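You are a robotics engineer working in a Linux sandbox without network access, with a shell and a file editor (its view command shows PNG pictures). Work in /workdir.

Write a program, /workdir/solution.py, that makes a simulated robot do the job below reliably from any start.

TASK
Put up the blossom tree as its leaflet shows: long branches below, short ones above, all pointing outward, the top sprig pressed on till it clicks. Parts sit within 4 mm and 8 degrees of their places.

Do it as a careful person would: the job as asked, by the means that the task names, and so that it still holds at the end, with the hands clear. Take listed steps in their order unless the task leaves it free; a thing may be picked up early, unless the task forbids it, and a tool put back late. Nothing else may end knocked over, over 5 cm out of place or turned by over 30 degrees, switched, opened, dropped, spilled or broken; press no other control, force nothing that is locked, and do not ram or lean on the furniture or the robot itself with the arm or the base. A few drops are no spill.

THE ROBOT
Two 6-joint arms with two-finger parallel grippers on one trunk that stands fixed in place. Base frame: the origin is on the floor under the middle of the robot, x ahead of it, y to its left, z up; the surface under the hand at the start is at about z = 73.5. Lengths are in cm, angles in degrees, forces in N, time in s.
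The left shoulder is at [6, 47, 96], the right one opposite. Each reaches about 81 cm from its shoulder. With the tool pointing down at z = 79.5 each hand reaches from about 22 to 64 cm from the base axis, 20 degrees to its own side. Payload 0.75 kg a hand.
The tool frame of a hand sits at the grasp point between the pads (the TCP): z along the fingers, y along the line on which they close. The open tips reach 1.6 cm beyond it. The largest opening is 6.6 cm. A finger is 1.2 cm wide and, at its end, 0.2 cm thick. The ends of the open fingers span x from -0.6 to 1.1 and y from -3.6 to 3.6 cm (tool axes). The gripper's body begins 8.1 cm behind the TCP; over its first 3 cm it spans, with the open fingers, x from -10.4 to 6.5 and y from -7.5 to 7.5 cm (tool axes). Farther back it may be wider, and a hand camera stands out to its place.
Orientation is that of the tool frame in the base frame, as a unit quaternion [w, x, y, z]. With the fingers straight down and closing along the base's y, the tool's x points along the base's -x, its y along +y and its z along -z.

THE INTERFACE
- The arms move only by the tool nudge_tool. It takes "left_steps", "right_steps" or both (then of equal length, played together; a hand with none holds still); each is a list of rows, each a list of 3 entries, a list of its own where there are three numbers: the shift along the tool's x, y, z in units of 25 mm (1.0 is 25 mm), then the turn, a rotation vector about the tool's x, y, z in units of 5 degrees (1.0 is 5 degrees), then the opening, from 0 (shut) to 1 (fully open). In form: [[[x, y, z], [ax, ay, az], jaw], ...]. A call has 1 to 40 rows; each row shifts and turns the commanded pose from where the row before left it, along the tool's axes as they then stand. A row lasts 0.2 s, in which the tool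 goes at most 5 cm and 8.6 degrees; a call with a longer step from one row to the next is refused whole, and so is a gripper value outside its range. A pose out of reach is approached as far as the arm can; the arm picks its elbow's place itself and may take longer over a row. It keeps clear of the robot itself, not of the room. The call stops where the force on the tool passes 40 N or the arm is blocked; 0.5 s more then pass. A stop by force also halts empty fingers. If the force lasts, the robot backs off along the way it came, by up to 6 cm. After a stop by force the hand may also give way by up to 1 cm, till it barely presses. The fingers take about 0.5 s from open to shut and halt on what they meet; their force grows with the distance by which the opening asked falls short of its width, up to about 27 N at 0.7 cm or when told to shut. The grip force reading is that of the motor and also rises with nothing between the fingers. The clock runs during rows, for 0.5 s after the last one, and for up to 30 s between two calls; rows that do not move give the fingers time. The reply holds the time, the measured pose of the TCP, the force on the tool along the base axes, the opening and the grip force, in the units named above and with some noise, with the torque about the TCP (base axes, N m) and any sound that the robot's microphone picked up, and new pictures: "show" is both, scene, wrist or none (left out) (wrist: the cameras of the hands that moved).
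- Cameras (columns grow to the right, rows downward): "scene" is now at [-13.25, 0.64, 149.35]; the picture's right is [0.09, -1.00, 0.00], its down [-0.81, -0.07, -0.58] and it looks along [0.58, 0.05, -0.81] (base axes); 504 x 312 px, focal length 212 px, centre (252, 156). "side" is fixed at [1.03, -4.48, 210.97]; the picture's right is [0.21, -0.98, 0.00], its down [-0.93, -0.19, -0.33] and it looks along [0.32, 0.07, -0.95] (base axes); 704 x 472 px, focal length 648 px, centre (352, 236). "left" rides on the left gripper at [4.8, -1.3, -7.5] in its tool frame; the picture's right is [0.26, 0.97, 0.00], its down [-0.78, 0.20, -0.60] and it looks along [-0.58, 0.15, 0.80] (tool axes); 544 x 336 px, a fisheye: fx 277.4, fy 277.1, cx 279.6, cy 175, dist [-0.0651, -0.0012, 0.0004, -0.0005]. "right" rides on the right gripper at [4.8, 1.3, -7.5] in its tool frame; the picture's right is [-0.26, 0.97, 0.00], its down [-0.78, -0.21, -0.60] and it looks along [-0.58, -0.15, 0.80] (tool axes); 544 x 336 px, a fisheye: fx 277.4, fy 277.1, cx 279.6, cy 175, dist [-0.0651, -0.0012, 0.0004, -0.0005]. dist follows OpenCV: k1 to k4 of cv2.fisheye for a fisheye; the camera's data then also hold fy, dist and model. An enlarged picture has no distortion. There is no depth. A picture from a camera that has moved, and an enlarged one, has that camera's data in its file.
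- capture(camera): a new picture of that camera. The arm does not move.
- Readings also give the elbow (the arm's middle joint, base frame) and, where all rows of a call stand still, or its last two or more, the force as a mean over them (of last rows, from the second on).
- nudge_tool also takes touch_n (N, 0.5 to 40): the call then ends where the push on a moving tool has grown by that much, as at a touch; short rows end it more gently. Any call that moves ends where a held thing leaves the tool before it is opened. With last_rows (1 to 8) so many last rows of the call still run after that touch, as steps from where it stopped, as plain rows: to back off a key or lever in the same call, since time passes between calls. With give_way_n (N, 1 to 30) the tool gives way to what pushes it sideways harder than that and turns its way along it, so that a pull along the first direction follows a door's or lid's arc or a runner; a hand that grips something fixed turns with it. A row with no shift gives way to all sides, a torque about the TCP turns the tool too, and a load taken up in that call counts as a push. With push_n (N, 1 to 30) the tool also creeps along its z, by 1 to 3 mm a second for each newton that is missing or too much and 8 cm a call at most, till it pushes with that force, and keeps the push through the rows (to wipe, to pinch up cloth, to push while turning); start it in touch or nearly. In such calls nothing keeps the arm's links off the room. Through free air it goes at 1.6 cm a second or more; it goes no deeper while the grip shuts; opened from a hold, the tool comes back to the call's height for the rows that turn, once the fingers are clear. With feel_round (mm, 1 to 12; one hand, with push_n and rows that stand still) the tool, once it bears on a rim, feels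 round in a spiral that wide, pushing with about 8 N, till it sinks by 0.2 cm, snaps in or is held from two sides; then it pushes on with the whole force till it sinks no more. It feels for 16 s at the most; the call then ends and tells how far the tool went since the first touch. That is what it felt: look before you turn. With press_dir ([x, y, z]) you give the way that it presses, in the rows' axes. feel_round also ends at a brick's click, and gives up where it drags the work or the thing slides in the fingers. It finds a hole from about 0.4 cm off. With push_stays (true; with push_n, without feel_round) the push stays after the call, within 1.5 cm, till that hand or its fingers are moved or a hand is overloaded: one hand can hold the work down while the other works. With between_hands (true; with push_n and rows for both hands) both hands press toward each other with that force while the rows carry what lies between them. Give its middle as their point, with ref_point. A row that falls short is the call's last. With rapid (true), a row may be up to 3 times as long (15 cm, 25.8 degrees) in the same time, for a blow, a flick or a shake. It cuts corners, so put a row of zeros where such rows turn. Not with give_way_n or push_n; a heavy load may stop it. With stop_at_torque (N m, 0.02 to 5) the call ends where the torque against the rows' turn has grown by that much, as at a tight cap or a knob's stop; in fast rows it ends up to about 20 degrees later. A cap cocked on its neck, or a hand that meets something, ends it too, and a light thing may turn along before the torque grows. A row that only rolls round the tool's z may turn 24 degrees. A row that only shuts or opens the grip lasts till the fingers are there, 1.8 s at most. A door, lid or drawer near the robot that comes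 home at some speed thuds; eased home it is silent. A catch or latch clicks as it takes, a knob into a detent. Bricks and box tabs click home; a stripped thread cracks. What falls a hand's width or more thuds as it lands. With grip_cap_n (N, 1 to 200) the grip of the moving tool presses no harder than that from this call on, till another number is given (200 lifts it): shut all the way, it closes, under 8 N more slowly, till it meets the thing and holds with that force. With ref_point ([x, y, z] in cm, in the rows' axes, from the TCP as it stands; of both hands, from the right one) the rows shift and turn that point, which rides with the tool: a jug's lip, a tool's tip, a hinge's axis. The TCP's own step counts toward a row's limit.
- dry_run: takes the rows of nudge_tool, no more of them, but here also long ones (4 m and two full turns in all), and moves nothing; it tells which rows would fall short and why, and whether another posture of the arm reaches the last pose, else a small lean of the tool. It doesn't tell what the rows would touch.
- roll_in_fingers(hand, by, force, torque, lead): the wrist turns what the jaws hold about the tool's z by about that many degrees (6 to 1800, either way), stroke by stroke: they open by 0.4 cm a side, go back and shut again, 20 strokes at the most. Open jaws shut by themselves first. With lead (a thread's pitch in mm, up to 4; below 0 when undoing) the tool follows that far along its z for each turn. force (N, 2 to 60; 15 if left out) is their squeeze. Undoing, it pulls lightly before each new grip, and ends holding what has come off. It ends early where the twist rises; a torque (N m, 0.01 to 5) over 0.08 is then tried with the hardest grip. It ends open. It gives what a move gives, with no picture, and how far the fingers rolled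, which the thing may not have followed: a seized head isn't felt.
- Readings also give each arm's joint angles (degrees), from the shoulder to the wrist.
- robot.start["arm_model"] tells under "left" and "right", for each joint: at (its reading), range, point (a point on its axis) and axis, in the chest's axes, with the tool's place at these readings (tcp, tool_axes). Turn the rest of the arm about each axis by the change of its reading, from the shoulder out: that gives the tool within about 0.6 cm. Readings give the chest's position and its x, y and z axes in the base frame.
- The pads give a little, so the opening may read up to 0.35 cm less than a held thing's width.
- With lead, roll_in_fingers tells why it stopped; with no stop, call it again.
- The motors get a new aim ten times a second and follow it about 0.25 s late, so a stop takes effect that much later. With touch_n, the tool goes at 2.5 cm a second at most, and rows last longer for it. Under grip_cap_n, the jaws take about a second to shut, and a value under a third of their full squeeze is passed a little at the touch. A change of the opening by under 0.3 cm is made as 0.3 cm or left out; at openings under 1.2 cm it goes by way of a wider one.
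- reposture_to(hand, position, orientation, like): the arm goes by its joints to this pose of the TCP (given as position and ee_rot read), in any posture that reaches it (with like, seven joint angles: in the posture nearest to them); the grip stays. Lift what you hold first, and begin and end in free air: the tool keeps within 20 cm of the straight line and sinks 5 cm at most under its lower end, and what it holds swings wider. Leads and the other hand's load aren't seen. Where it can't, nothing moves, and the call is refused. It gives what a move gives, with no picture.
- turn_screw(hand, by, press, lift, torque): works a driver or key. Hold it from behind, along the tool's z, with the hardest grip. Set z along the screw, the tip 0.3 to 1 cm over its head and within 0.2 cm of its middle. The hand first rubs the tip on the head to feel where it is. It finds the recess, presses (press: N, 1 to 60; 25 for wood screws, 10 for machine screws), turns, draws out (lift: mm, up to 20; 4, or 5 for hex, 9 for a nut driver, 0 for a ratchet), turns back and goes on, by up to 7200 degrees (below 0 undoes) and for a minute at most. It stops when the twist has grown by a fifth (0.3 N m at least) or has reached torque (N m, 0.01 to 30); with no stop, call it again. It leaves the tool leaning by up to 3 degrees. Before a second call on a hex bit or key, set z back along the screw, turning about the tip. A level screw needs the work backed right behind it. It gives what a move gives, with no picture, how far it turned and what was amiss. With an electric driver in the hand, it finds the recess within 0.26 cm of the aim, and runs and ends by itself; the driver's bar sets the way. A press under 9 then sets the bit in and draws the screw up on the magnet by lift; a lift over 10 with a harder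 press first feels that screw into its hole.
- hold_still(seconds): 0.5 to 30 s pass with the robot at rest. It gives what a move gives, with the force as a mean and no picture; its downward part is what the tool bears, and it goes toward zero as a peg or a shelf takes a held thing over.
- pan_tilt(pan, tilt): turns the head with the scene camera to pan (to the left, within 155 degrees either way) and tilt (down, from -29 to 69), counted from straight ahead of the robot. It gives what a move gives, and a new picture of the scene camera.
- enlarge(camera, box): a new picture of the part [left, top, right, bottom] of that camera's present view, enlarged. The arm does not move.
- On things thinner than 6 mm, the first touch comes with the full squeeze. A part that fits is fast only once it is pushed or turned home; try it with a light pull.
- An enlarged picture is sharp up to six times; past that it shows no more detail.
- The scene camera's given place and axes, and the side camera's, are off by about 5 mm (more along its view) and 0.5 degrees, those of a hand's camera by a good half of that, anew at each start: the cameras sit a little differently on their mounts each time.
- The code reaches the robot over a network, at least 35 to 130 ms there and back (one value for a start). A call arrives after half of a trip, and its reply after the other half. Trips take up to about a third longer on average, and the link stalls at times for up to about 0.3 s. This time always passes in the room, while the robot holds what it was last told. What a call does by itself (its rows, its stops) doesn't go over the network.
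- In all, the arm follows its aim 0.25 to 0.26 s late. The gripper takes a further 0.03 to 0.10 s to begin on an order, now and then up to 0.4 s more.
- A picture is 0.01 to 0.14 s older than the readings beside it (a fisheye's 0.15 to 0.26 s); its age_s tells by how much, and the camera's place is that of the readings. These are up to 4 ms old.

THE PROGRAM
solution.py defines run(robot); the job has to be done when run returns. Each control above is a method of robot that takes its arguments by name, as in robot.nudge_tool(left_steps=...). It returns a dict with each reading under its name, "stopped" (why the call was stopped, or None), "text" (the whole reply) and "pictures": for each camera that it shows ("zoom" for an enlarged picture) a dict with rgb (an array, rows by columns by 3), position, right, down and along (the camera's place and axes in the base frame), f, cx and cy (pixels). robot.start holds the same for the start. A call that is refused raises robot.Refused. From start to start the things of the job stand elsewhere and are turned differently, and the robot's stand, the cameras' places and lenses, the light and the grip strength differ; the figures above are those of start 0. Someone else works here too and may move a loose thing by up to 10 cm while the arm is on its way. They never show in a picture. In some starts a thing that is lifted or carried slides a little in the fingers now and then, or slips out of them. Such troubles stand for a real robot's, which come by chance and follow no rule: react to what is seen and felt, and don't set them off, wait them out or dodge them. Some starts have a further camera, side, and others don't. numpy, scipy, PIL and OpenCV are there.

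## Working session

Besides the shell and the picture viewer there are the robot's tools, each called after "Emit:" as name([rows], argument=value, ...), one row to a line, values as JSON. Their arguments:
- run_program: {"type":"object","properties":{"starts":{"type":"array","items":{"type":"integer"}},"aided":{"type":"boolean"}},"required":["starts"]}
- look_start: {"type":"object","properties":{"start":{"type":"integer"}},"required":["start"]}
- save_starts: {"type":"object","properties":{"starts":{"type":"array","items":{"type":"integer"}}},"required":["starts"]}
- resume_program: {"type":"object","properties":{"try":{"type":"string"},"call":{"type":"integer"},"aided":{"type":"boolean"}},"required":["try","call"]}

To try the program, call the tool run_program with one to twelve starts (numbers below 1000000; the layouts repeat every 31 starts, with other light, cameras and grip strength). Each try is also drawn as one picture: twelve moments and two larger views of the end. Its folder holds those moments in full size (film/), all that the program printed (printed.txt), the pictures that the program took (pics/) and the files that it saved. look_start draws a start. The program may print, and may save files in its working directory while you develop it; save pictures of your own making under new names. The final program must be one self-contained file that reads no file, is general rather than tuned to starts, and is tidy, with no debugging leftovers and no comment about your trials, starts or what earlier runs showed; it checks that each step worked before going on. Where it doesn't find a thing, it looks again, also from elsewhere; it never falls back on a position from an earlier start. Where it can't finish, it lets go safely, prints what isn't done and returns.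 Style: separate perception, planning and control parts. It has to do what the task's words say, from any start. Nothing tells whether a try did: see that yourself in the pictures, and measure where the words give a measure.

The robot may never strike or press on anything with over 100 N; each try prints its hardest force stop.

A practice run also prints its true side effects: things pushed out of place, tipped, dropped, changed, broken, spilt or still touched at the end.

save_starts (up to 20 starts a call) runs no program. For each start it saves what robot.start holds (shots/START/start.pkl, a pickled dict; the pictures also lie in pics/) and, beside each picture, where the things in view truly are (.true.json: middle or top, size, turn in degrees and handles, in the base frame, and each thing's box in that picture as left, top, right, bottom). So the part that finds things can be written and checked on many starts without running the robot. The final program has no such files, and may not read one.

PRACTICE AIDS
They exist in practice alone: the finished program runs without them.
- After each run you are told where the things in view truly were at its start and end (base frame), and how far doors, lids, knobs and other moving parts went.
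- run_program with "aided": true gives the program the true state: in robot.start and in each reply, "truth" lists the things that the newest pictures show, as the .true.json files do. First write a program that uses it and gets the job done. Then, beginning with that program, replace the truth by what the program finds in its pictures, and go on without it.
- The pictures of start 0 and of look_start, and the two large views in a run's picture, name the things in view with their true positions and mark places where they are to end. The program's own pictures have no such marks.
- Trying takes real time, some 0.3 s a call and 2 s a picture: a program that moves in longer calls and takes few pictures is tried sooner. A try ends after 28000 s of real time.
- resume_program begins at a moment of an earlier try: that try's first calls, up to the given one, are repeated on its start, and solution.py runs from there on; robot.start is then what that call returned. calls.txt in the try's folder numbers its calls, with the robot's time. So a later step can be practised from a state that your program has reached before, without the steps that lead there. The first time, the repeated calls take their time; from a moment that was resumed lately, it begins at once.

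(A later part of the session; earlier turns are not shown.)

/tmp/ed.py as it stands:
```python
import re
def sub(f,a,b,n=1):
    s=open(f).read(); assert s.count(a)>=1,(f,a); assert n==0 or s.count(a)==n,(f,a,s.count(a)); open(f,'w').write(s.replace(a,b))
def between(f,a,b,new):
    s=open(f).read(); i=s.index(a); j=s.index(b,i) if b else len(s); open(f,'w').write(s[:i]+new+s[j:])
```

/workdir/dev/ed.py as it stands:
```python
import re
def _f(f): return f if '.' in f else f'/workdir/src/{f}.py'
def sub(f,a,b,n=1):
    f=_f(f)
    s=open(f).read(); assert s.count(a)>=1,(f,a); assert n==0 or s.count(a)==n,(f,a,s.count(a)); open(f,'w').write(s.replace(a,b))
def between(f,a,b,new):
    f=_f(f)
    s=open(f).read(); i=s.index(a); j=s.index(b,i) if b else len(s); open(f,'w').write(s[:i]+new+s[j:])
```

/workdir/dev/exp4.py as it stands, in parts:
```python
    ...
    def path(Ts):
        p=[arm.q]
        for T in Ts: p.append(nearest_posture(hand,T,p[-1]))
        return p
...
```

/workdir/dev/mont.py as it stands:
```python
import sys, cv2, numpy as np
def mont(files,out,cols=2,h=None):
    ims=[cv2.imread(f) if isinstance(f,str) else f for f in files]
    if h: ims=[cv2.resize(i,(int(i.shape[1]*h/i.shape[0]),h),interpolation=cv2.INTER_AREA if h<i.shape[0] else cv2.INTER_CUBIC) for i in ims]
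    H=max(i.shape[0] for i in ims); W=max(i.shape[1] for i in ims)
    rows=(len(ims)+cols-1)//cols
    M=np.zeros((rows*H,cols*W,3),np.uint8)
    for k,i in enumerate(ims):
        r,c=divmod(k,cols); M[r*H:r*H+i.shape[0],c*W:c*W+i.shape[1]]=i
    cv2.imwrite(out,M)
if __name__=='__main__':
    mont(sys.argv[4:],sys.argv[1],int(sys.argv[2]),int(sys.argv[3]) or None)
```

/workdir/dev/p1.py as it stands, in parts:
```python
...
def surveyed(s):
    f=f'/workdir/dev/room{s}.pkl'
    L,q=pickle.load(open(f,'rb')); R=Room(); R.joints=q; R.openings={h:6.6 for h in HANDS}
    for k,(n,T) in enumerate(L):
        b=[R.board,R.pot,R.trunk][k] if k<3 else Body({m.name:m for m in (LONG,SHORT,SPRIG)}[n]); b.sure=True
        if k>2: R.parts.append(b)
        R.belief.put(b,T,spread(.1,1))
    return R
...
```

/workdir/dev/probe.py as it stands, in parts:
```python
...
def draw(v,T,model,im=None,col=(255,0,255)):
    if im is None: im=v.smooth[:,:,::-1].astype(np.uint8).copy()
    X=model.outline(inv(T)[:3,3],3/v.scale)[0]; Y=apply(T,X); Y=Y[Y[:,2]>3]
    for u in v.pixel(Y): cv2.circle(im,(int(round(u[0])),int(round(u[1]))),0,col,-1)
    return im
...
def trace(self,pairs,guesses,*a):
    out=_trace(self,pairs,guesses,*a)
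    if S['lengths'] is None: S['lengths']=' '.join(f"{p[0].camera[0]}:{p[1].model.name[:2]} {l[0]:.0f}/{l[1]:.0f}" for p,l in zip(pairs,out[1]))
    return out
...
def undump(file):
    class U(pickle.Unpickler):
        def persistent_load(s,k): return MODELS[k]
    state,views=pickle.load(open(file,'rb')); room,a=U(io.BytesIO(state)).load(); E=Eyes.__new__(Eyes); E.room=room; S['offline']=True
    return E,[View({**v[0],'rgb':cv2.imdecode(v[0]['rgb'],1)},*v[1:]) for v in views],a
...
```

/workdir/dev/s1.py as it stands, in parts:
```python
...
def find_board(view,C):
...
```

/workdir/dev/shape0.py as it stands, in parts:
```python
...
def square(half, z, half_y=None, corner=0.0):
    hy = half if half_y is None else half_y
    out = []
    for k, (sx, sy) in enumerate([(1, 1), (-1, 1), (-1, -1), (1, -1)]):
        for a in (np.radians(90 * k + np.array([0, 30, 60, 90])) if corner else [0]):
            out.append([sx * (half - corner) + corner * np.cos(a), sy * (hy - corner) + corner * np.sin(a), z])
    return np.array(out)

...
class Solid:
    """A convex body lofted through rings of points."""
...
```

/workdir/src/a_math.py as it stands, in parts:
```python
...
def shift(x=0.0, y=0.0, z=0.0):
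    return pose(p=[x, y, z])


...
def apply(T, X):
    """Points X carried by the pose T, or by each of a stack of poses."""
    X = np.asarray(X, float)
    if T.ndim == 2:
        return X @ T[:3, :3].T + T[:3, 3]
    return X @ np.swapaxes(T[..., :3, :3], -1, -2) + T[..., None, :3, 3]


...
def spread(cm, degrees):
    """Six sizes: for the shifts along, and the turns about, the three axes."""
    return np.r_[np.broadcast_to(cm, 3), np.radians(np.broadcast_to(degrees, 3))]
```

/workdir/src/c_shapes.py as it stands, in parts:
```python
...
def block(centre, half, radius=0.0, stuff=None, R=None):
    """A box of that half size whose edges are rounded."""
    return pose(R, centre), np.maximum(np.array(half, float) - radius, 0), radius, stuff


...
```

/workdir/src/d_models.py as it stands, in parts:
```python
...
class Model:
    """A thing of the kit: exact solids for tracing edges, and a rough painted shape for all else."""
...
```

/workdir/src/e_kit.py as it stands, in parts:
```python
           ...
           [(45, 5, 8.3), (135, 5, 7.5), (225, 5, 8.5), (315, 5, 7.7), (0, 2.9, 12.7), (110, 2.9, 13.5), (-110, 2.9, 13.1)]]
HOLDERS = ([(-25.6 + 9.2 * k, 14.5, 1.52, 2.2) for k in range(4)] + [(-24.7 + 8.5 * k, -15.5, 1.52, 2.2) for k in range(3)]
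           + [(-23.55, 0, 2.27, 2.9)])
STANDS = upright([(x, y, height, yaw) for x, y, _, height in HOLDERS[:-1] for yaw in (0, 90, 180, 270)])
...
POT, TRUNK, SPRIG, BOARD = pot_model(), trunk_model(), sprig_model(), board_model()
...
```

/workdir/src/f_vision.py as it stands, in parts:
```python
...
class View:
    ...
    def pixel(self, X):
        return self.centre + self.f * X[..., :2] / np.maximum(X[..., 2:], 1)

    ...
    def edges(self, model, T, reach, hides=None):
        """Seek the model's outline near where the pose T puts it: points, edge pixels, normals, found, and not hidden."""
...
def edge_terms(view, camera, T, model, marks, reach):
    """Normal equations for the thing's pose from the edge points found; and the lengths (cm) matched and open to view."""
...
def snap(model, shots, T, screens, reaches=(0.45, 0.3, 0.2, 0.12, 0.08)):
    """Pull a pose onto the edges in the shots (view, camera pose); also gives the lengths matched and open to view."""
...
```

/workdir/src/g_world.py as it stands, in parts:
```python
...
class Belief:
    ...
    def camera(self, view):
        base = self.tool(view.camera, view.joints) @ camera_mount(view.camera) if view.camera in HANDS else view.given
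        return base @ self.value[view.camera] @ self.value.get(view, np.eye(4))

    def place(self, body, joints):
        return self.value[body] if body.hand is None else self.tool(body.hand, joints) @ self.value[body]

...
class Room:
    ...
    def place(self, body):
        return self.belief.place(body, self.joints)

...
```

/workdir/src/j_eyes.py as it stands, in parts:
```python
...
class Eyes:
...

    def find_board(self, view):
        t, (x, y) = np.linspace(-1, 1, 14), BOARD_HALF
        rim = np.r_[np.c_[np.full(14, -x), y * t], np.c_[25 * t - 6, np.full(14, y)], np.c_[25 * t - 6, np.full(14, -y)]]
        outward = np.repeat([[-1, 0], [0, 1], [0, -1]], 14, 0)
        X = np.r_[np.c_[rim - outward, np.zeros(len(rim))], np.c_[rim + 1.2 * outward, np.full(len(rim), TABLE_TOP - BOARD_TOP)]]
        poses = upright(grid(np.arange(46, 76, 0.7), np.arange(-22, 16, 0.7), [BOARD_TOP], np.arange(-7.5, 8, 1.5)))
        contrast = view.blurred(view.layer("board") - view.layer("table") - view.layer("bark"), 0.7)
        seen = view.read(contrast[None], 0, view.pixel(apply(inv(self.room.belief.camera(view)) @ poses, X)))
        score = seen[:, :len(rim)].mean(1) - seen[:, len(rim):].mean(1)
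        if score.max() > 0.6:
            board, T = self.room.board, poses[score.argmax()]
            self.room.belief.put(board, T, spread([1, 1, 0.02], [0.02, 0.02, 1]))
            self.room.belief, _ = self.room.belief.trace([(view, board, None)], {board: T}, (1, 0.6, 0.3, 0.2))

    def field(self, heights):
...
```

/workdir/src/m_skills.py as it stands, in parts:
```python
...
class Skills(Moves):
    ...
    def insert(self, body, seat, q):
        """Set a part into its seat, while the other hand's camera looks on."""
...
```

```bash
cd /workdir; sed -n 140,160p src/g_world.py; sed -n 150,171p src/f_vision.py; cat > dev/b1.py <<'EOF'
from p1 import *
import probe,glob,sys
probe.log=lambda *a:None
HM=[Model("holder",[Solid([square(half,0),square(half,height)],"holder",at=shift(x,y))],[block([x,y,height/2],[half,half,height/2],0,"holder")]) for x,y,half,height in HOLDERS]
for d in sorted(glob.glob('runs/036_*')+glob.glob('runs/034_*')):
    f=sorted(glob.glob(d+'/dump/*_parts.pkl'))[0]
    E,views,a=probe.undump(f); R=E.room; v=views[0]
    cam=R.belief.camera(v); T=R.place(R.board)
    out=[]
    for dx in (0,-0.5,-1,0.5):
        T2,(m,o)=snap(BOARD,[(v,cam)],T@shift(x=dx),[None],(0.3,0.2,0.12))
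        out.append(f"{apply(inv(T),T2[:3,3]).round(1)} {m:.0f}/{o:.0f}")
    print(d[5:],v.camera,T[:2,3].round(1),' '.join(out),flush=True)
EOF
dev/py dev/b1.py
```

```text
        for reach in (None, *reaches):
            marks = [reach and view.edges(body.form, inv(new.camera(view)) @ new.place(body, view.joints), reach, hides) for view, body, hides in pairs]
            for _ in range(3):
                H, g, lengths = prior.copy(), prior @ total, []
                for (view, body, _), mark in zip(pairs, marks):
                    camera, T = new.camera(view), new.place(body, view.joints)
                    if reach:
                        h, slope, length = edge_terms(view, camera, T, body.model, mark, reach)
                        lengths.append(length)
                    else:
                        goal, middle = camera @ inv(self.camera(view)) @ guesses[body], body.model.shape.middle
                        h = np.diag(spread(0.02, 0.2) ** -2)
                        slope = h @ np.r_[apply(T, middle) - apply(goal, middle), rotvec(T[:3, :3] @ goal[:3, :3].T)]
                    A = new.sway(view, body)
                    H, g = H + A.T @ h @ A, g + A.T @ slope
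                step = -np.linalg.solve(H, g)
                new.nudge(step)
                total += step
        new.cov = np.linalg.inv(H)
        for view in views:
            new.drop(view)
        suits = np.where(paint == PAINTS.index("hole"), grey[:, 1:-1] > 0, suits)
        finger, bloom = (np.maximum(*(self.read(self.chance, PAINTS.index(name), at) for at in beside)) for name in ("finger", "bloom"))
        hidden = (finger > 0.5) & (inner < 0.5) | (bloom > 0.5)
        score = ((b > a) & (b >= c) & (b > 0.025) & ~hidden) * np.minimum(b, 0.15) * (0.15 + suits) * np.exp(-(s / reach) ** 2)
        i, k = np.arange(len(X)), score.argmax(1)
        offset = s[k] + 0.25 * np.clip((a - c)[i, k] / np.minimum((a - 2 * b + c)[i, k], -1e-9), -2, 2)
        return X, uv + normal * offset[:, None], normal, (score[i, k] > 0) & (suits[i, k] > 0.08), ~hidden[:, len(s) // 2]


def edge_terms(view, camera, T, model, marks, reach):
    """Normal equations for the thing's pose from the edge points found; and the lengths (cm) matched and open to view."""
    X, edge, normal, found, open_ = marks
    Y = apply(inv(camera) @ T, X)
    miss = ((view.pixel(Y) - edge) * normal).sum(1) * Y[:, 2] / view.f
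    slope = np.c_[normal, -(normal * Y[:, :2]).sum(1) / Y[:, 2]] @ camera[:3, :3].T
    J = np.c_[slope, np.cross((X - model.shape.middle) @ T[:3, :3].T, slope)]
    length, blur = EDGE_SPACING / view.scale, 1 / view.scale
    weight = found * length / (0.02 ** 2 + (0.3 * blur) ** 2) / (1 + (miss / max(0.4 * reach, 0.8 * blur)) ** 2) ** 2
    matched = found & open_ & (np.abs(miss) < max(CLOSE_ENOUGH, 0.8 * blur))
    return (J.T * weight) @ J, (J.T * weight) @ miss, length * np.array([matched.sum(), open_.sum()])


034_start105 scene [56.5 -5.3] [-0.1  0.  -0.1] 249/437 [-0.5  0.  -0.1] 296/436 [-0.8 -0.  -0.1] 236/436 [ 0.5  0.  -0.1] 174/437
034_start106 scene [59.8 -1.8] [-0. -0. -0.] 316/439 [-0.4 -0.  -0. ] 244/440 [-1. -0. -0.] 207/439 [ 0.4  0.  -0. ] 251/439
034_start108 scene [61.2 -2.7] [-0.  -0.  -0.1] 261/426 [-0.5 -0.  -0.1] 317/424 [-0.8 -0.  -0.1] 258/424 [ 0.6 -0.  -0.1] 182/428
034_start109 scene [61.1 -2.8] [-0.1  0.1 -0. ] 305/416 [-0.4  0.1 -0.1] 244/416 [-1.   0.1 -0.1] 194/416 [ 0.4  0.1 -0.1] 237/416
034_start110 scene [60.2 -0.7] [-0.1  0.  -0.1] 322/437 [-0.4  0.  -0.1] 257/438 [-1.   0.  -0.1] 208/436 [ 0.3  0.  -0.1] 257/438
034_start111 scene [55. -4.] [-0.1  0.  -0.1] 283/428 [-0.4 -0.  -0.1] 242/428 [-0.9 -0.  -0.1] 185/429 [ 0.5  0.  -0.1] 189/428
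034_start112 scene [61.9 -7.6] [-0.   0.1 -0. ] 303/435 [-0.4  0.  -0. ] 247/434 [-0.9  0.1 -0. ] 195/434 [ 0.4  0.1 -0. ] 253/433
034_start136 scene [56.6 -5.6] [-0.1  0.  -0.1] 245/435 [-0.4  0.  -0.1] 290/434 [-0.8  0.  -0.1] 242/433 [ 0.5  0.  -0.1] 174/434
034_start137 scene [60.3 -2.3] [-0.1  0.  -0.1] 318/439 [-0.4 -0.  -0.1] 259/438 [-0.9 -0.  -0.1] 210/439 [ 0.4  0.  -0.1] 265/439
034_start138 scene [56.4  3.2] [-0.1  0.  -0.1] 238/437 [-0.5  0.  -0.1] 282/436 [-0.8  0.  -0.1] 236/436 [ 0.4  0.  -0.1] 167/436
034_start140 scene [60.4 -4.3] [-0.1  0.  -0. ] 292/415 [-0.3  0.  -0.1] 243/417 [-0.9  0.  -0.1] 187/416 [ 0.4  0.  -0. ] 239/415
034_start143 scene [62.3 -7.9] [-0.1  0.  -0. ] 306/435 [-0.4  0.  -0. ] 250/435 [-1.   0.  -0.1] 199/435 [ 0.4  0.  -0.1] 259/435
036_start155 scene [62.2  2.9] [-0. -0. -0.] 284/399 [-0.3 -0.  -0. ] 220/400 [-1. -0. -0.] 182/405 [ 0.4 -0.  -0. ] 227/396
036_start156 scene [61.2 -1.4] [-0.  0. -0.] 298/427 [-0.3  0.  -0. ] 234/427 [-0.9  0.  -0. ] 194/427 [ 0.4  0.  -0. ] 246/428
036_start157 scene [59.2  2.2] [-0.1  0.  -0. ] 322/430 [-0.4  0.  -0.1] 248/430 [-0.9  0.  -0.1] 198/431 [ 0.4  0.  -0.1] 253/429
036_start158 scene [57.7  3.5] [-0.   0.1 -0. ] 309/436 [-0.3  0.  -0. ] 233/435 [-0.9  0.1 -0. ] 198/431 [ 0.3  0.1 -0. ] 245/435
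036_start159 scene [67.3 -8.4] [-0.  0. -0.] 265/381 [-0.4  0.  -0. ] 217/386 [-0.9  0.  -0. ] 174/398 [ 0.4  0.  -0. ] 225/381
036_start160 scene [60.4 -8.7] [-0.1  0.  -0.1] 304/439 [-0.4 -0.  -0. ] 251/437 [-1.   0.  -0.1] 207/436 [ 0.4  0.  -0.1] 259/440
036_start161 scene [55.6 -2.1] [-0. -0. -0.] 244/427 [-0.4 -0.  -0. ] 290/427 [-0.8 -0.  -0. ] 231/427 [ 0.5 -0.  -0. ] 168/428
036_start162 scene [57. -3.] [ 0.  -0.1 -0. ] 237/418 [-0.3 -0.1 -0. ] 283/420 [-0.7 -0.1 -0.1] 231/417 [ 0.4 -0.1 -0.1] 179/416
036_start163 scene [57.2  2.7] [-0.1  0.  -0.1] 305/424 [-0.4 -0.  -0.1] 250/422 [-0.9  0.  -0.1] 190/420 [ 0.3  0.  -0.1] 251/424
036_start164 scene [56. -0.] [-0.1 -0.  -0.1] 243/431 [-0.4 -0.  -0.1] 282/430 [-0.8 -0.  -0.1] 240/430 [ 0.5 -0.  -0.1] 163/430
036_start165 scene [55.9 -0.8] [-0.1  0.1 -0.1] 287/419 [-0.4  0.1 -0.1] 218/418 [-0.9  0.1 -0.1] 182/418 [ 0.3  0.1 -0.1] 234/417
036_start166 scene [ 60.2 -10.4] [-0. -0. -0.] 307/433 [-0.4 -0.  -0. ] 240/433 [-1. -0. -0.] 196/434 [ 0.4 -0.  -0. ] 255/434
```

```bash
cd /workdir; cat > /tmp/e.py <<'EOF'
import sys; sys.path.insert(0,'/workdir/dev')
from ed import *
sub('j_eyes','''            board, T = self.room.board, poses[score.argmax()]
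            self.room.belief.put(board, T, spread([1, 1, 0.02], [0.02, 0.02, 1]))
            self.room.belief, _ = self.room.belief.trace([(view, board, None)], {board: T}, (1, 0.6, 0.3, 0.2))
''','''            belief, board, T = self.room.belief, self.room.board, poses[score.argmax()]
            belief.put(board, T, spread([1, 1, 0.02], [0.02, 0.02, 1]))
            T = belief.trace([(view, board, None)], {board: T}, (1, 0.6, 0.3))[0].value[board]
            fits = [belief.trace([(view, board, None)], {board: T @ shift(x)}, (0.3, 0.2, 0.15)) for x in (-0.9, -0.45, 0, 0.45)]
            self.room.belief = max(fits, key=lambda fit: fit[1][0, 0])[0]
''')
sub('j_eyes','''    def find_board(self, view):
''','''    def find_board(self, view):
        """Find the board by its colour, then by its edges; the upper and the lower edge of its near side are easily mixed up."""
''')
EOF
dev/py /tmp/e.py; cat > dev/b1.py <<'EOF'
from p1 import *
import probe,glob,sys
probe.log=lambda *a:None
HM=[Model("holder",[Solid([square(half,0),square(half,height)],"holder",at=shift(x,y))],[block([x,y,height/2],[half,half,height/2],0,"holder")]) for x,y,half,height in HOLDERS]
allo=[]
for d in sorted(glob.glob('runs/036_*')+glob.glob('runs/034_*')):
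    f=sorted(glob.glob(d+'/dump/*_parts.pkl'))[0]
    E,views,a=probe.undump(f); R=E.room; v=views[0]
    T0=R.place(R.board); t=time.time(); E.find_board(v); t=time.time()-t
    cam=R.belief.camera(v); T=R.place(R.board)
    o=[]
    for M in HM:
        best=(0,)
        sc=np.array([[ (lambda mk: edge_terms(v,cam,T@shift(dx,dy),M,mk,0.1)[2][0])(v.edges(M,inv(cam)@T@shift(dx,dy),0.1)) for dy in np.arange(-.6,.61,.1)] for dx in np.arange(-.8,.81,.1)])
        sc=cv2.GaussianBlur(sc,(0,0),0.8)
        i,j=np.unravel_index(sc.argmax(),sc.shape); o.append([-.8+.1*i,-.6+.1*j])
    allo.append(o)
    print(d[5:],f'{t:.1f}s',apply(inv(T0),T[:3,3]).round(1),' '.join('%.1f,%.1f'%tuple(x) for x in o),flush=True)
print(np.median(allo,0))
EOF
sed -i '2a import time' dev/b1.py; dev/py dev/b1.py
```

```text
034_start105 0.3s [-0.4 -0.1 -0. ] 0.0,0.1 0.0,0.1 -0.8,0.0 0.0,0.1 -0.4,0.0 -0.4,0.0 -0.4,0.0 -0.1,0.0
034_start106 0.2s [ 0. -0. -0.] 0.0,0.0 0.0,0.0 0.0,0.0 0.0,0.0 -0.4,0.0 -0.4,0.0 -0.4,0.0 -0.1,0.0
034_start108 0.2s [-0.5 -0.1 -0. ] 0.0,0.1 0.0,0.0 0.0,0.0 0.1,0.1 -0.4,0.0 -0.4,0.0 -0.3,0.0 0.0,0.0
034_start109 0.2s [-0.  0. -0.] 0.0,0.1 0.0,0.1 0.0,0.1 0.0,0.1 -0.4,0.0 -0.4,0.0 -0.4,0.0 -0.1,0.0
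034_start110 0.2s [-0. -0. -0.] 0.0,0.1 0.0,0.1 0.0,0.1 0.0,0.0 -0.4,0.0 -0.4,0.0 -0.4,0.0 -0.1,0.0
034_start111 0.2s [-0.  0.  0.] 0.0,0.0 0.0,0.0 -0.7,0.0 0.0,0.0 -0.5,0.0 -0.4,0.0 -0.4,0.0 -0.1,0.0
034_start112 0.2s [ 0.  0. -0.] 0.0,0.1 0.0,0.1 0.1,0.1 0.0,0.0 -0.4,0.0 -0.4,0.0 -0.3,0.0 -0.1,0.0
034_start136 0.3s [-0.4 -0.1 -0. ] 0.0,0.1 0.0,0.1 0.0,0.1 0.0,0.1 -0.4,0.0 -0.4,0.0 -0.4,0.0 -0.1,0.0
034_start137 0.2s [ 0. -0. -0.] 0.0,0.0 0.0,0.0 0.0,0.1 0.0,0.0 -0.4,0.0 -0.4,0.0 -0.4,0.0 -0.1,0.0
034_start138 0.2s [-0.4 -0.1 -0. ] 0.0,0.1 0.0,0.1 0.0,0.1 0.0,0.1 -0.4,0.0 -0.4,0.0 -0.4,0.1 -0.1,0.1
034_start140 0.2s [ 0. -0.  0.] 0.0,0.1 0.0,0.1 0.0,0.0 0.0,0.1 -0.4,0.0 -0.4,0.0 -0.4,0.0 -0.1,0.0
034_start143 0.2s [-0. -0. -0.] 0.0,0.1 0.0,0.1 0.0,0.1 0.0,0.0 -0.4,0.0 -0.4,0.0 -0.4,0.0 -0.1,0.0
036_start155 0.2s [-0.   0.1 -0. ] 0.0,0.0 0.0,0.0 0.1,0.0 0.1,0.0 -0.4,0.0 -0.4,0.0 -0.3,-0.1 -0.1,0.0
036_start156 0.2s [ 0.   0.1 -0. ] 0.0,0.0 0.0,0.0 0.1,0.0 0.1,0.0 -0.4,0.0 -0.3,0.0 -0.4,0.0 0.0,0.0
036_start157 0.2s [ 0.   0.1 -0. ] 0.0,0.0 0.0,0.0 0.0,0.0 0.0,0.0 -0.4,0.0 -0.4,0.0 -0.4,0.0 -0.1,0.0
036_start158 0.2s [ 0.   0.1 -0. ] 0.0,0.0 0.0,0.0 0.0,0.0 0.0,0.0 -0.4,0.0 -0.4,0.0 -0.4,0.0 -0.1,0.0
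036_start159 0.2s [-0.  -0.1 -0. ] 0.0,0.1 0.0,0.0 0.0,0.0 0.0,0.0 -0.4,0.0 -0.4,0.0 -0.4,0.0 -0.1,0.0
036_start160 0.2s [ 0. -0. -0.] 0.0,0.0 0.0,0.0 0.0,0.0 0.0,0.0 -0.4,0.0 -0.4,-0.1 -0.4,0.0 -0.1,0.0
036_start161 0.2s [-0.3  0.   0. ] 0.0,0.0 0.0,0.0 0.0,0.0 -0.1,0.0 -0.4,0.0 -0.4,0.0 -0.4,0.0 -0.1,0.0
036_start162 0.3s [-0.3 -0.3 -0. ] 0.0,0.2 0.0,0.2 0.0,0.2 0.1,0.2 -0.4,0.1 -0.4,0.1 -0.4,0.1 0.0,0.2
036_start163 0.2s [-0.  -0.1  0. ] -0.1,0.0 -0.1,0.0 -0.1,0.0 0.0,0.0 -0.5,0.0 -0.5,0.0 -0.4,0.0 -0.1,0.0
036_start164 0.3s [-0.  0. -0.] -0.4,0.0 -0.4,0.0 -0.4,0.0 -0.3,0.0 -0.8,-0.1 -0.8,-0.1 -0.8,-0.1 -0.5,-0.1
036_start165 0.2s [-0.   0.1 -0. ] 0.0,0.1 0.0,0.1 0.0,0.1 0.0,0.1 -0.4,0.0 -0.4,0.0 -0.4,0.0 -0.1,0.0
036_start166 0.3s [-0.  -0.1 -0. ] 0.0,0.0 0.0,0.0 -0.6,0.0 0.1,0.0 -0.4,0.0 -0.4,0.0 -0.3,0.0 0.0,0.0
[[ 0.    0.05]
 [ 0.    0.  ]
 [ 0.    0.  ]
 [ 0.    0.  ]
 [-0.4   0.  ]
 [-0.4   0.  ]
 [-0.4   0.  ]
 [-0.1   0.  ]]
```

```bash
cd /workdir; cat > /tmp/e.py <<'EOF'
import sys; sys.path.insert(0,'/workdir/dev')
from ed import *
sub('e_kit','(-24.7 + 8.5 * k, -15.5','(-25.1 + 8.5 * k, -15.5')
sub('e_kit','[(-23.55, 0, 2.27, 2.9)]','[(-23.65, 0, 2.27, 2.9)]')
EOF
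dev/py /tmp/e.py; dev/py dev/b1.py; cat > dev/q.py <<'EOF'
from p1 import *
import probe,glob
from mont import mont
probe.log=lambda *a:None
ims=[]
for f in ['036_start162','036_start164']:
    E,views,a=probe.undump(sorted(glob.glob('runs/'+f+'/dump/*_parts.pkl'))[0]); R=E.room
    for v in views:
        E.find_board(v)
        im=probe.draw(v,inv(R.belief.camera(v))@R.place(R.board),BOARD)
        uv=v.pixel(apply(inv(R.belief.camera(v))@R.place(R.board),[[-33,29,-1],[-33,-29,-1],[-2,0,3]])).astype(int)
        ims.append(cv2.resize(im[uv[2,1]:uv[:2,1].max(),max(uv[0,0],0):uv[1,0]],None,fx=1.6,fy=1.6)); print(im.shape)
mont(ims,'/tmp/m2.png',1)
EOF
dev/py dev/q.py
```

```text
034_start105 0.3s [-0.3 -0.   0. ] -0.1,0.0 -0.1,0.0 0.0,0.1 0.0,0.1 0.0,0.0 0.0,0.0 0.0,0.0 0.0,0.0
034_start106 0.2s [ 0.  0. -0.] 0.0,0.0 0.0,0.0 0.0,0.0 0.0,0.0 0.0,0.0 0.0,0.0 0.0,0.0 0.0,0.0
034_start108 0.2s [-0.5 -0.  -0. ] 0.0,0.0 0.0,0.0 0.0,0.0 0.0,0.0 0.0,0.0 0.0,0.0 0.0,0.0 0.1,0.0
034_start109 0.2s [-0.   0.1 -0. ] 0.0,0.0 0.0,0.0 0.0,0.0 0.0,0.0 0.0,0.0 0.0,0.0 0.0,0.0 0.0,0.0
034_start110 0.2s [-0. -0. -0.] 0.0,0.1 0.0,0.0 0.0,0.1 0.0,0.0 -0.1,0.0 0.0,0.0 0.0,0.0 0.0,0.0
034_start111 0.2s [0.  0.1 0. ] -0.1,0.0 0.0,0.0 -0.8,-0.1 0.0,0.0 -0.1,0.0 0.0,-0.1 0.0,-0.1 0.0,-0.1
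034_start112 0.2s [ 0.   0.1 -0. ] 0.0,0.1 0.0,0.1 -0.8,0.0 0.0,0.0 0.0,0.0 0.0,0.0 0.0,0.0 0.0,0.0
034_start136 0.3s [-0.3 -0.1  0. ] 0.0,0.1 0.0,0.1 0.0,0.1 0.0,0.1 0.0,0.0 0.0,0.0 0.0,0.0 0.0,0.0
034_start137 0.2s [ 0. -0.  0.] -0.1,0.0 0.0,0.0 0.0,0.0 0.0,0.0 0.0,0.0 0.0,0.0 0.0,0.0 0.0,0.0
034_start138 0.2s [-0.4 -0.   0. ] 0.0,0.0 -0.1,0.0 0.0,0.0 0.0,0.0 -0.1,0.0 -0.1,0.0 -0.1,0.0 0.0,0.0
034_start140 0.2s [0. 0. 0.] 0.0,0.0 0.0,0.0 0.0,0.0 0.0,0.0 -0.1,0.0 0.0,0.0 0.0,0.0 0.0,0.0
034_start143 0.2s [-0.  0. -0.] 0.0,0.0 0.0,0.0 0.0,0.1 0.0,0.0 0.0,0.0 0.0,0.0 0.0,0.0 0.0,0.0
036_start155 0.2s [-0.   0.1 -0. ] 0.0,0.0 0.0,0.0 0.1,0.0 0.1,0.0 0.0,-0.1 0.0,-0.1 0.1,-0.1 0.0,-0.1
036_start156 0.2s [0.  0.1 0. ] 0.0,0.0 0.0,0.0 0.1,0.0 0.1,0.0 0.0,0.0 0.1,0.0 0.0,0.0 0.1,0.0
036_start157 0.3s [ 0.   0.1 -0. ] 0.0,0.0 0.0,0.0 0.0,0.0 0.0,0.0 0.0,0.0 0.0,0.0 0.0,0.0 0.0,0.0
036_start158 0.2s [0.  0.1 0. ] 0.0,0.0 0.0,0.0 0.0,0.0 0.0,0.0 0.0,0.0 0.0,0.0 0.0,0.0 0.0,0.0
036_start159 0.2s [-0.  -0.1 -0. ] 0.0,0.0 0.0,0.0 0.0,0.0 0.0,0.0 0.0,0.0 0.0,0.0 0.0,0.0 0.0,0.0
036_start160 0.2s [ 0. -0. -0.] 0.0,0.0 0.0,0.0 0.0,0.0 0.0,0.0 -0.1,0.0 0.0,-0.1 0.0,0.0 0.0,0.0
036_start161 0.2s [-0.3  0.1  0. ] 0.0,0.0 0.0,0.0 -0.1,0.0 -0.1,0.0 0.0,0.0 -0.1,0.0 0.0,0.0 0.0,0.0
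036_start162 0.2s [-0.3 -0.2 -0. ] 0.0,0.1 0.0,0.2 0.0,0.2 0.0,0.1 0.0,0.1 0.0,0.1 0.0,0.1 0.1,0.1
036_start163 0.2s [-0. -0.  0.] -0.1,0.0 -0.1,0.0 -0.1,0.0 -0.1,0.0 -0.1,0.0 -0.1,0.0 -0.1,0.0 0.0,0.0
036_start164 0.3s [-0.4 -0.1  0. ] 0.0,0.1 0.0,0.1 0.0,0.1 0.0,0.1 0.0,0.0 0.0,0.0 0.0,0.0 0.0,0.1
036_start165 0.2s [-0.   0.1 -0. ] 0.0,0.0 0.0,0.0 0.0,0.0 0.0,0.0 -0.1,0.0 0.0,0.0 0.0,0.0 0.0,0.0
036_start166 0.3s [-0.  -0.1 -0. ] 0.0,0.0 0.0,0.0 0.0,0.0 0.0,0.0 0.0,-0.1 0.0,-0.1 0.1,-0.1 0.1,0.0
[[0. 0.]
 [0. 0.]
 [0. 0.]
 [0. 0.]
 [0. 0.]
 [0. 0.]
 [0. 0.]
 [0. 0.]]
(705, 1454, 3)
(667, 1372, 3)
```

View /tmp/m2.png

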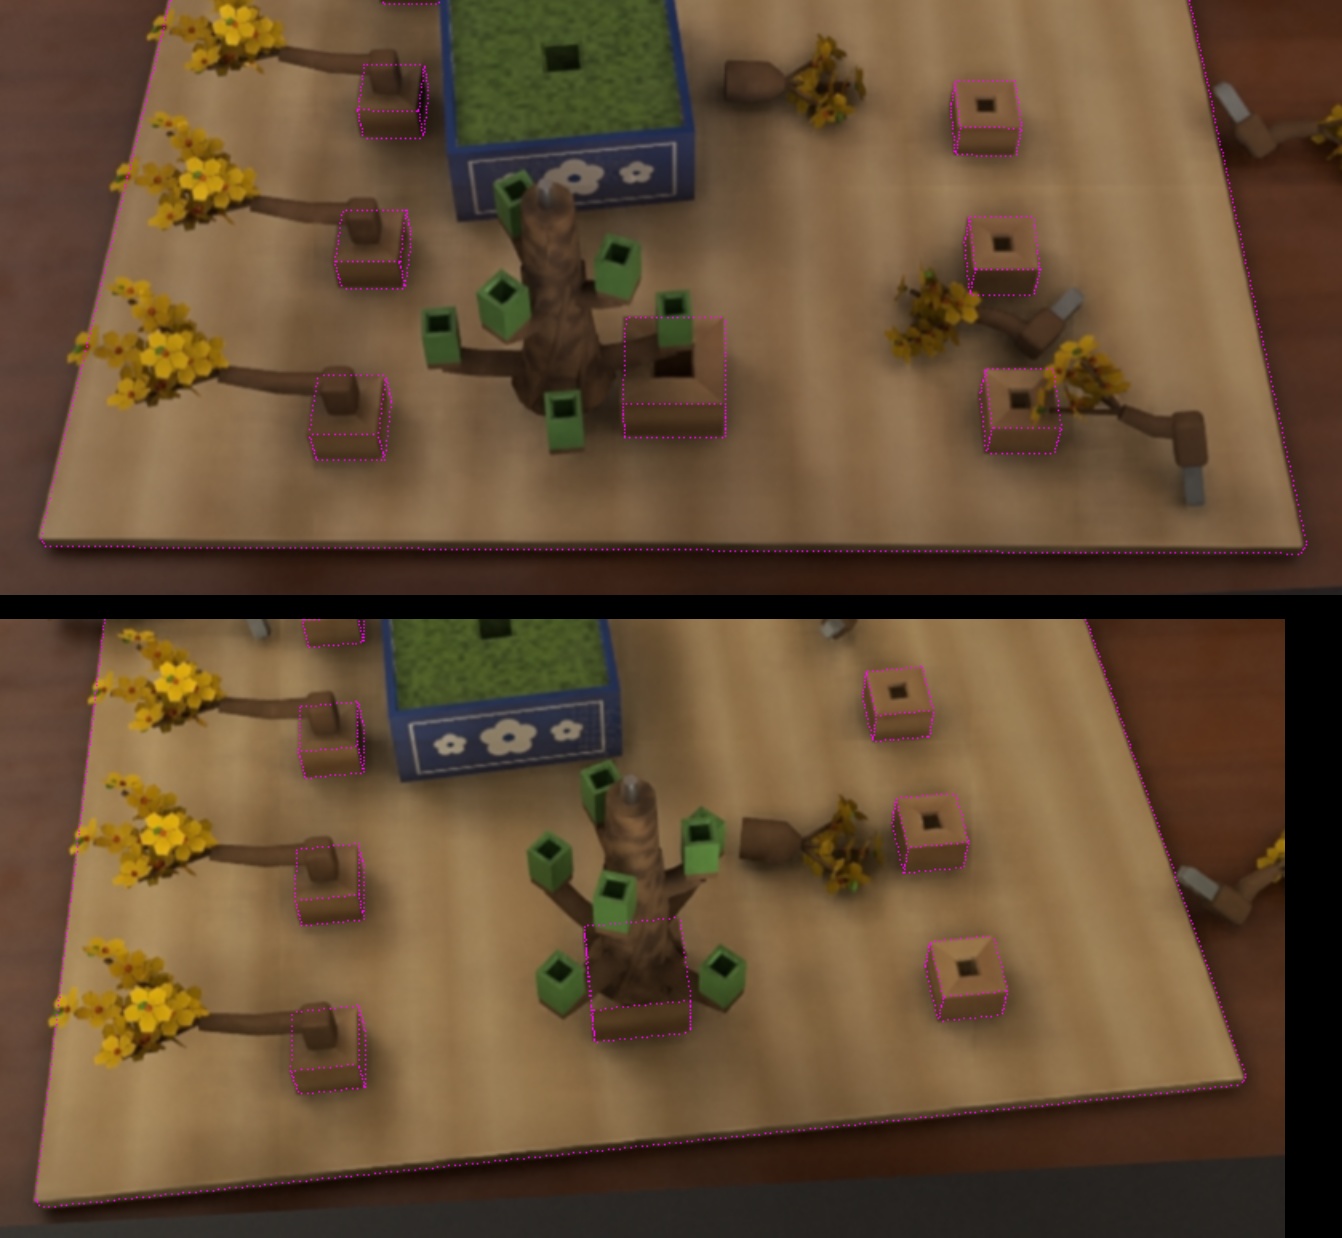

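```bash
cd /workdir; cat src/i_grasps.py; grep -n "misses\|missed(" src/*.py; grep -E "SETBACK|pick_up|!!" runs/036_start162/log.txt | cut -c1-170
```

```text
from h_motion import *

PLAY, BACK = 1.3, 4.5
ROUND, SQUARE, ACROSS = range(0, 180, 15), (0, 90), (0,)
ANY_LEAN, SIDEWAYS = range(0, 360, 15), [*range(45, 136, 15), *range(225, 316, 15)]


def padded(opening):
    """Balls that fill a hand, with a margin that grows from the fingertips to its body."""
    balls = gripper(opening).balls.copy()
    balls[:, 3] += np.clip(-0.07 * balls[:, 2], 0, 0.5)
    return balls


class Grasp(NamedTuple):
    """A way to hold a thing; a rough one, by the blossoms, only serves to fetch it from a tight spot."""
    tool: np.ndarray
    width: float
    point: np.ndarray
    site: int = 0
    cost: float = 0.0
    rough: bool = False


def on_peg(model, points):
    """Whether these points of a part will be inside its seat."""
    return points[..., 2] < TIPS[model.name][2] + DEPTH[model.name]


def own_gap(model, grasp):
    """How far a part stays from the hand that comes up to it and shuts, where it is not to be touched."""
    part = carry(inv(grasp.tool), model.shape.balls)
    coming = np.concatenate([part + [0, 0, back, 0] for back in (0, 1.5, 3)])
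    gap = (gripper(grasp.width + PLAY).distance(coming[:, :3]) - coming[:, 3]).min()
    return gap if grasp.rough or gap < 0 else min(gap, (gripper(grasp.width + 0.5).distance(part[:, :3]) - part[:, 3]).min() + 0.25)


def firm_grasps(sites):
    """Each site has a point, an axis, a width, the closing line's azimuths, the hand's leans, the fingertips' depths and a drawback."""
    for site, (point, axis, width, azimuths, leans, depths, drawback) in enumerate(sites):
        for azimuth, lean, depth in grid(azimuths, leans, depths):
            G = frame(point, axis, [1, 0.01, 0.01]) @ turn(2, azimuth) @ turn(1, lean) @ shift(z=depth - 1.6)
            yield Grasp(G, width, np.array(point, float), site, drawback + 0.8 * (depths[0] - depth))


def crown_grasps(model):
    """Grasps on a branch's blossoms in which both fingers meet them well inside their pads, and nearly opposite each other."""
    balls = np.array(BLOSSOMS[model.name] if model in (LONG, SHORT) else [])
    for turns, depth in ((T, depth) for T in all_turns()[::4] for depth in (1.2, 2.4) if len(balls)):
        G = pose(turns[:3, :3], model.heart) @ shift(z=depth - 1.6)
        x, y, z, radius = carry(inv(G), balls).T
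        inside = np.minimum(1.6 - z, 0.6 + 0.35 * (1.6 - z) - np.abs(x))
        extents = [side * y + np.sqrt(np.maximum(radius ** 2 - np.minimum(inside, 0) ** 2, 0)) - 9 * (inside < -radius) for side in (1, -1)]
        (i, j), (upper, lower) = np.argmax(extents, 1), np.max(extents, 1)
        skew = np.hypot(x[i] - x[j], z[i] - z[j]) / max(upper + lower, 0.1)
        if min(inside[i], inside[j]) > 0.35 and skew < 0.3 and upper + lower < FULL_OPENING - 0.5:
            G = G @ shift(y=(upper - lower) / 2)
            yield Grasp(G, FULL_OPENING - PLAY, apply(G, [0, 0, 1.6 - depth]), -1, 9 + 25 * skew - 4 * min(inside[i], inside[j], 1), True)


def blindness(model, tool):
    """How much of a part its own blossoms hide from the camera of the hand that comes up to it."""
    eye = apply(tool @ shift(z=-BACK), camera_mount("left")[:3, 3] * [1, 0, 1])
    return 1 - in_sight([(Shape(blossoms(model.name)), np.eye(4))], eye, np.array(LANDMARKS[model.name])).mean() if model is not TRUNK else 0


class Grasps:
    """All the ways to hold one kind of part: as a list, the firm ones first, and each of their fields as an array."""

    def __init__(self, model, sites):
        self.each = []
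        for grasp in (*firm_grasps(sites), *crown_grasps(model)):
            gap = own_gap(model, grasp)
            for tool in (grasp.tool, grasp.tool @ turn(2, 180)) if gap > 0.1 else ():
                self.each.append(grasp._replace(tool=tool, cost=grasp.cost + 4 * max(0.45 - gap, 0) + 2 * blindness(model, tool) ** 2))
        self.tool, self.width, self.point, self.site, self.cost, self.rough = (np.array(column) for column in zip(*self.each))
        self.firm = (~self.rough).sum()

    def apart_from(self, point):
        """Which firm grasps hold the part elsewhere."""
        return np.linalg.norm(self.point[:self.firm] - point, axis=1) > 1.2

    def beside(self, G, width, wanted):
        """Drawback of each wanted firm grasp while another hand holds the part with G; infinite where the hands would meet."""
        cost, other = np.full(self.firm, np.inf), [(gripper(width + 0.6 * PLAY), G)]
        wanted = np.flatnonzero(wanted & (self.tool[:self.firm, :3, 2] @ G[:3, 2] < 0.6))
        for own in np.unique(self.width[wanted]):
            rows = wanted[self.width[wanted] == own]
            gap = clearance(other, carry(self.tool[rows], padded(own + PLAY)), 1.0)
            cost[rows] = np.where(gap > 0.3, 2.5 * (1 - gap) ** 2, np.inf)
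        return cost

    @cached_property
    def pairs(self):
        """The same for every two firm grasps."""
        later = np.arange(self.firm) > np.arange(self.firm)[:, None]
        cost = np.array([self.beside(grasp.tool, grasp.width, self.apart_from(grasp.point) & own) for grasp, own in zip(self.each, later)], np.float32)
        return np.minimum(cost, cost.T)


@lru_cache(maxsize=None)
def grasps_for(model):
    peg = ([0, 0, -1.3], UP, 0.8, SQUARE, ANY_LEAN, (0.6,), 0.3)
    knob = ([0, 0, 1.3], UP, KNOB_WIDTH, ACROSS, ANY_LEAN, (0.8, 0.4), 0.0)
    sites = {"long": [knob, peg, ([1.7, 0, 1.73], [1, 0, 0.09], 1.04, ROUND, ANY_LEAN, (0.6,), 0.7),
                      ([3.0, 0, 1.94], [1, 0, 0.33], 0.97, ROUND, ANY_LEAN, (0.55,), 1.2)],
             "short": [knob, peg, ([1.65, 0, 1.9], [1, 0, 0.45], 1.0, ROUND, ANY_LEAN, (0.6, 0.35), 0.9)],
             "sprig": [([0, 0, 1.45], UP, CAP_WIDTH, ROUND, SIDEWAYS, (0.85, 0.55), 0.0)],
             "trunk": [([0, 0, 14.6], UP, 2.15, ROUND, ANY_LEAN, (0.9,), 0.0), ([0, 0, 1.3], UP, 1.6, SQUARE, ANY_LEAN, (0.9,), 1.0)]
             + [(apply(T, [0, 0, -1]), UP, 1.46, (45, 135), ANY_LEAN, (0.8,), 1.5) for T in SOCKETS[:4]]}
    return Grasps(model, sites[model.name])
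src/l_plan.py:83:        self.room, self.misses, self.slide, self.slides_left, self.pokes_left = room, [], NO_SLIDE, MOST_SLIDES, MOST_POKES
src/l_plan.py:131:    def missed(self, body):
src/l_plan.py:133:        return sum(norm(spot - self.room.middle(body)) < 3 for spot in self.misses)
src/l_plan.py:147:            cost += RANDOM.uniform(1, 3, cost.shape) * self.missed(body)
src/m_skills.py:158:        if gently and held >= widest and self.planner.missed(body) > 1:
src/m_skills.py:204:        self.planner.misses.append(self.room.middle(body))
src/m_skills.py:212:        self.planner.misses.pop()
[98 200s] pick_up trunk right site0 cost 0.6
[105 219s]  slide pick_up [0.49 0.04 0.26] 0.5d F [-0.4, 0.0, -5.6]
[131 249s] pick_up long left site0 cost 24.3
[159 305s] pick_up long left site0 cost 24.4
[183 354s] pick_up long left site2 cost 2.6
[220 426s] pick_up long left site0 cost 0.7
[229 448s]  !! nudge_tool stopped in row 6 (left hand): the held thing left the tool; the commanded pose is now the measured one heard: thud
[229 448s]  SETBACK the left arm stopped: stopped in row 6 (left hand): the held thing left the tool; the commanded pose is now the measured one
[248 473s] pick_up long left site0 cost 0.8
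[286 528s] pick_up long left site0 cost 4.6
[329 594s] pick_up long left site3 cost 7.1
[390 700s] pick_up short right site2 cost 2.4
[392 709s]  SETBACK the short has moved
[412 736s] pick_up short right site2 cost 3.5
[445 785s] pick_up short right site1 cost 4.8
[488 840s] pick_up short right site2 cost 14.5
[492 854s]  !! nudge_tool stopped in row 6 (right hand): the force on the tool passed its limit at 40 N (the readings are from after the stop); the commanded pose is now 
[492 854s]  SETBACK the right arm stopped: stopped in row 6 (right hand): the force on the tool passed its limit at 40 N (the readings are from after the stop); the comma
[539 928s] pick_up short right site2 cost 19.7
[543 940s]  SETBACK the right hand was held up on its way
[559 957s] pick_up short right site2 cost 16.8
[563 971s]  !! nudge_tool stopped in row 5 (right hand): the force on the tool passed its limit at 40 N (the readings are from after the stop); the commanded pose is now 
[563 971s]  SETBACK the right arm stopped: stopped in row 5 (right hand): the force on the tool passed its limit at 40 N (the readings are from after the stop); the comma
[584 1001s] pick_up short right site2 cost 20.6
[588 1013s]  !! nudge_tool stopped in row 6 (right hand): the force on the tool passed its limit at 42 N (the readings are from after the stop); the commanded pose is now
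[588 1013s]  SETBACK the right arm stopped: stopped in row 6 (right hand): the force on the tool passed its limit at 42 N (the readings are from after the stop); the comm
[630 1068s] pick_up short right site2 cost 24.3
[634 1079s]  !! nudge_tool stopped in row 5 (right hand): the force on the tool passed its limit at 47 N (the readings are from after the stop); the commanded pose is now
[634 1079s]  SETBACK the right arm stopped: stopped in row 5 (right hand): the force on the tool passed its limit at 47 N (the readings are from after the stop); the comm
[655 1105s] pick_up short right site2 cost 24.3
[659 1117s]  SETBACK the right hand was held up on its way
[675 1137s] pick_up short right site2 cost 23.4
[680 1154s]  SETBACK the right hand was held up on its way
[696 1171s] pick_up sprig right site0 cost 25.3
[728 1237s]  SETBACK the tree is not where it was slid to
[740 1252s] pick_up short right site2 cost 20.3
[745 1262s]  SETBACK the right hand was held up on its way
[761 1280s] pick_up short right site2 cost 26.2
[843 1419s] pick_up sprig right site0 cost 5.7
[872 1465s]   !! nudge_tool None heard: snap
```

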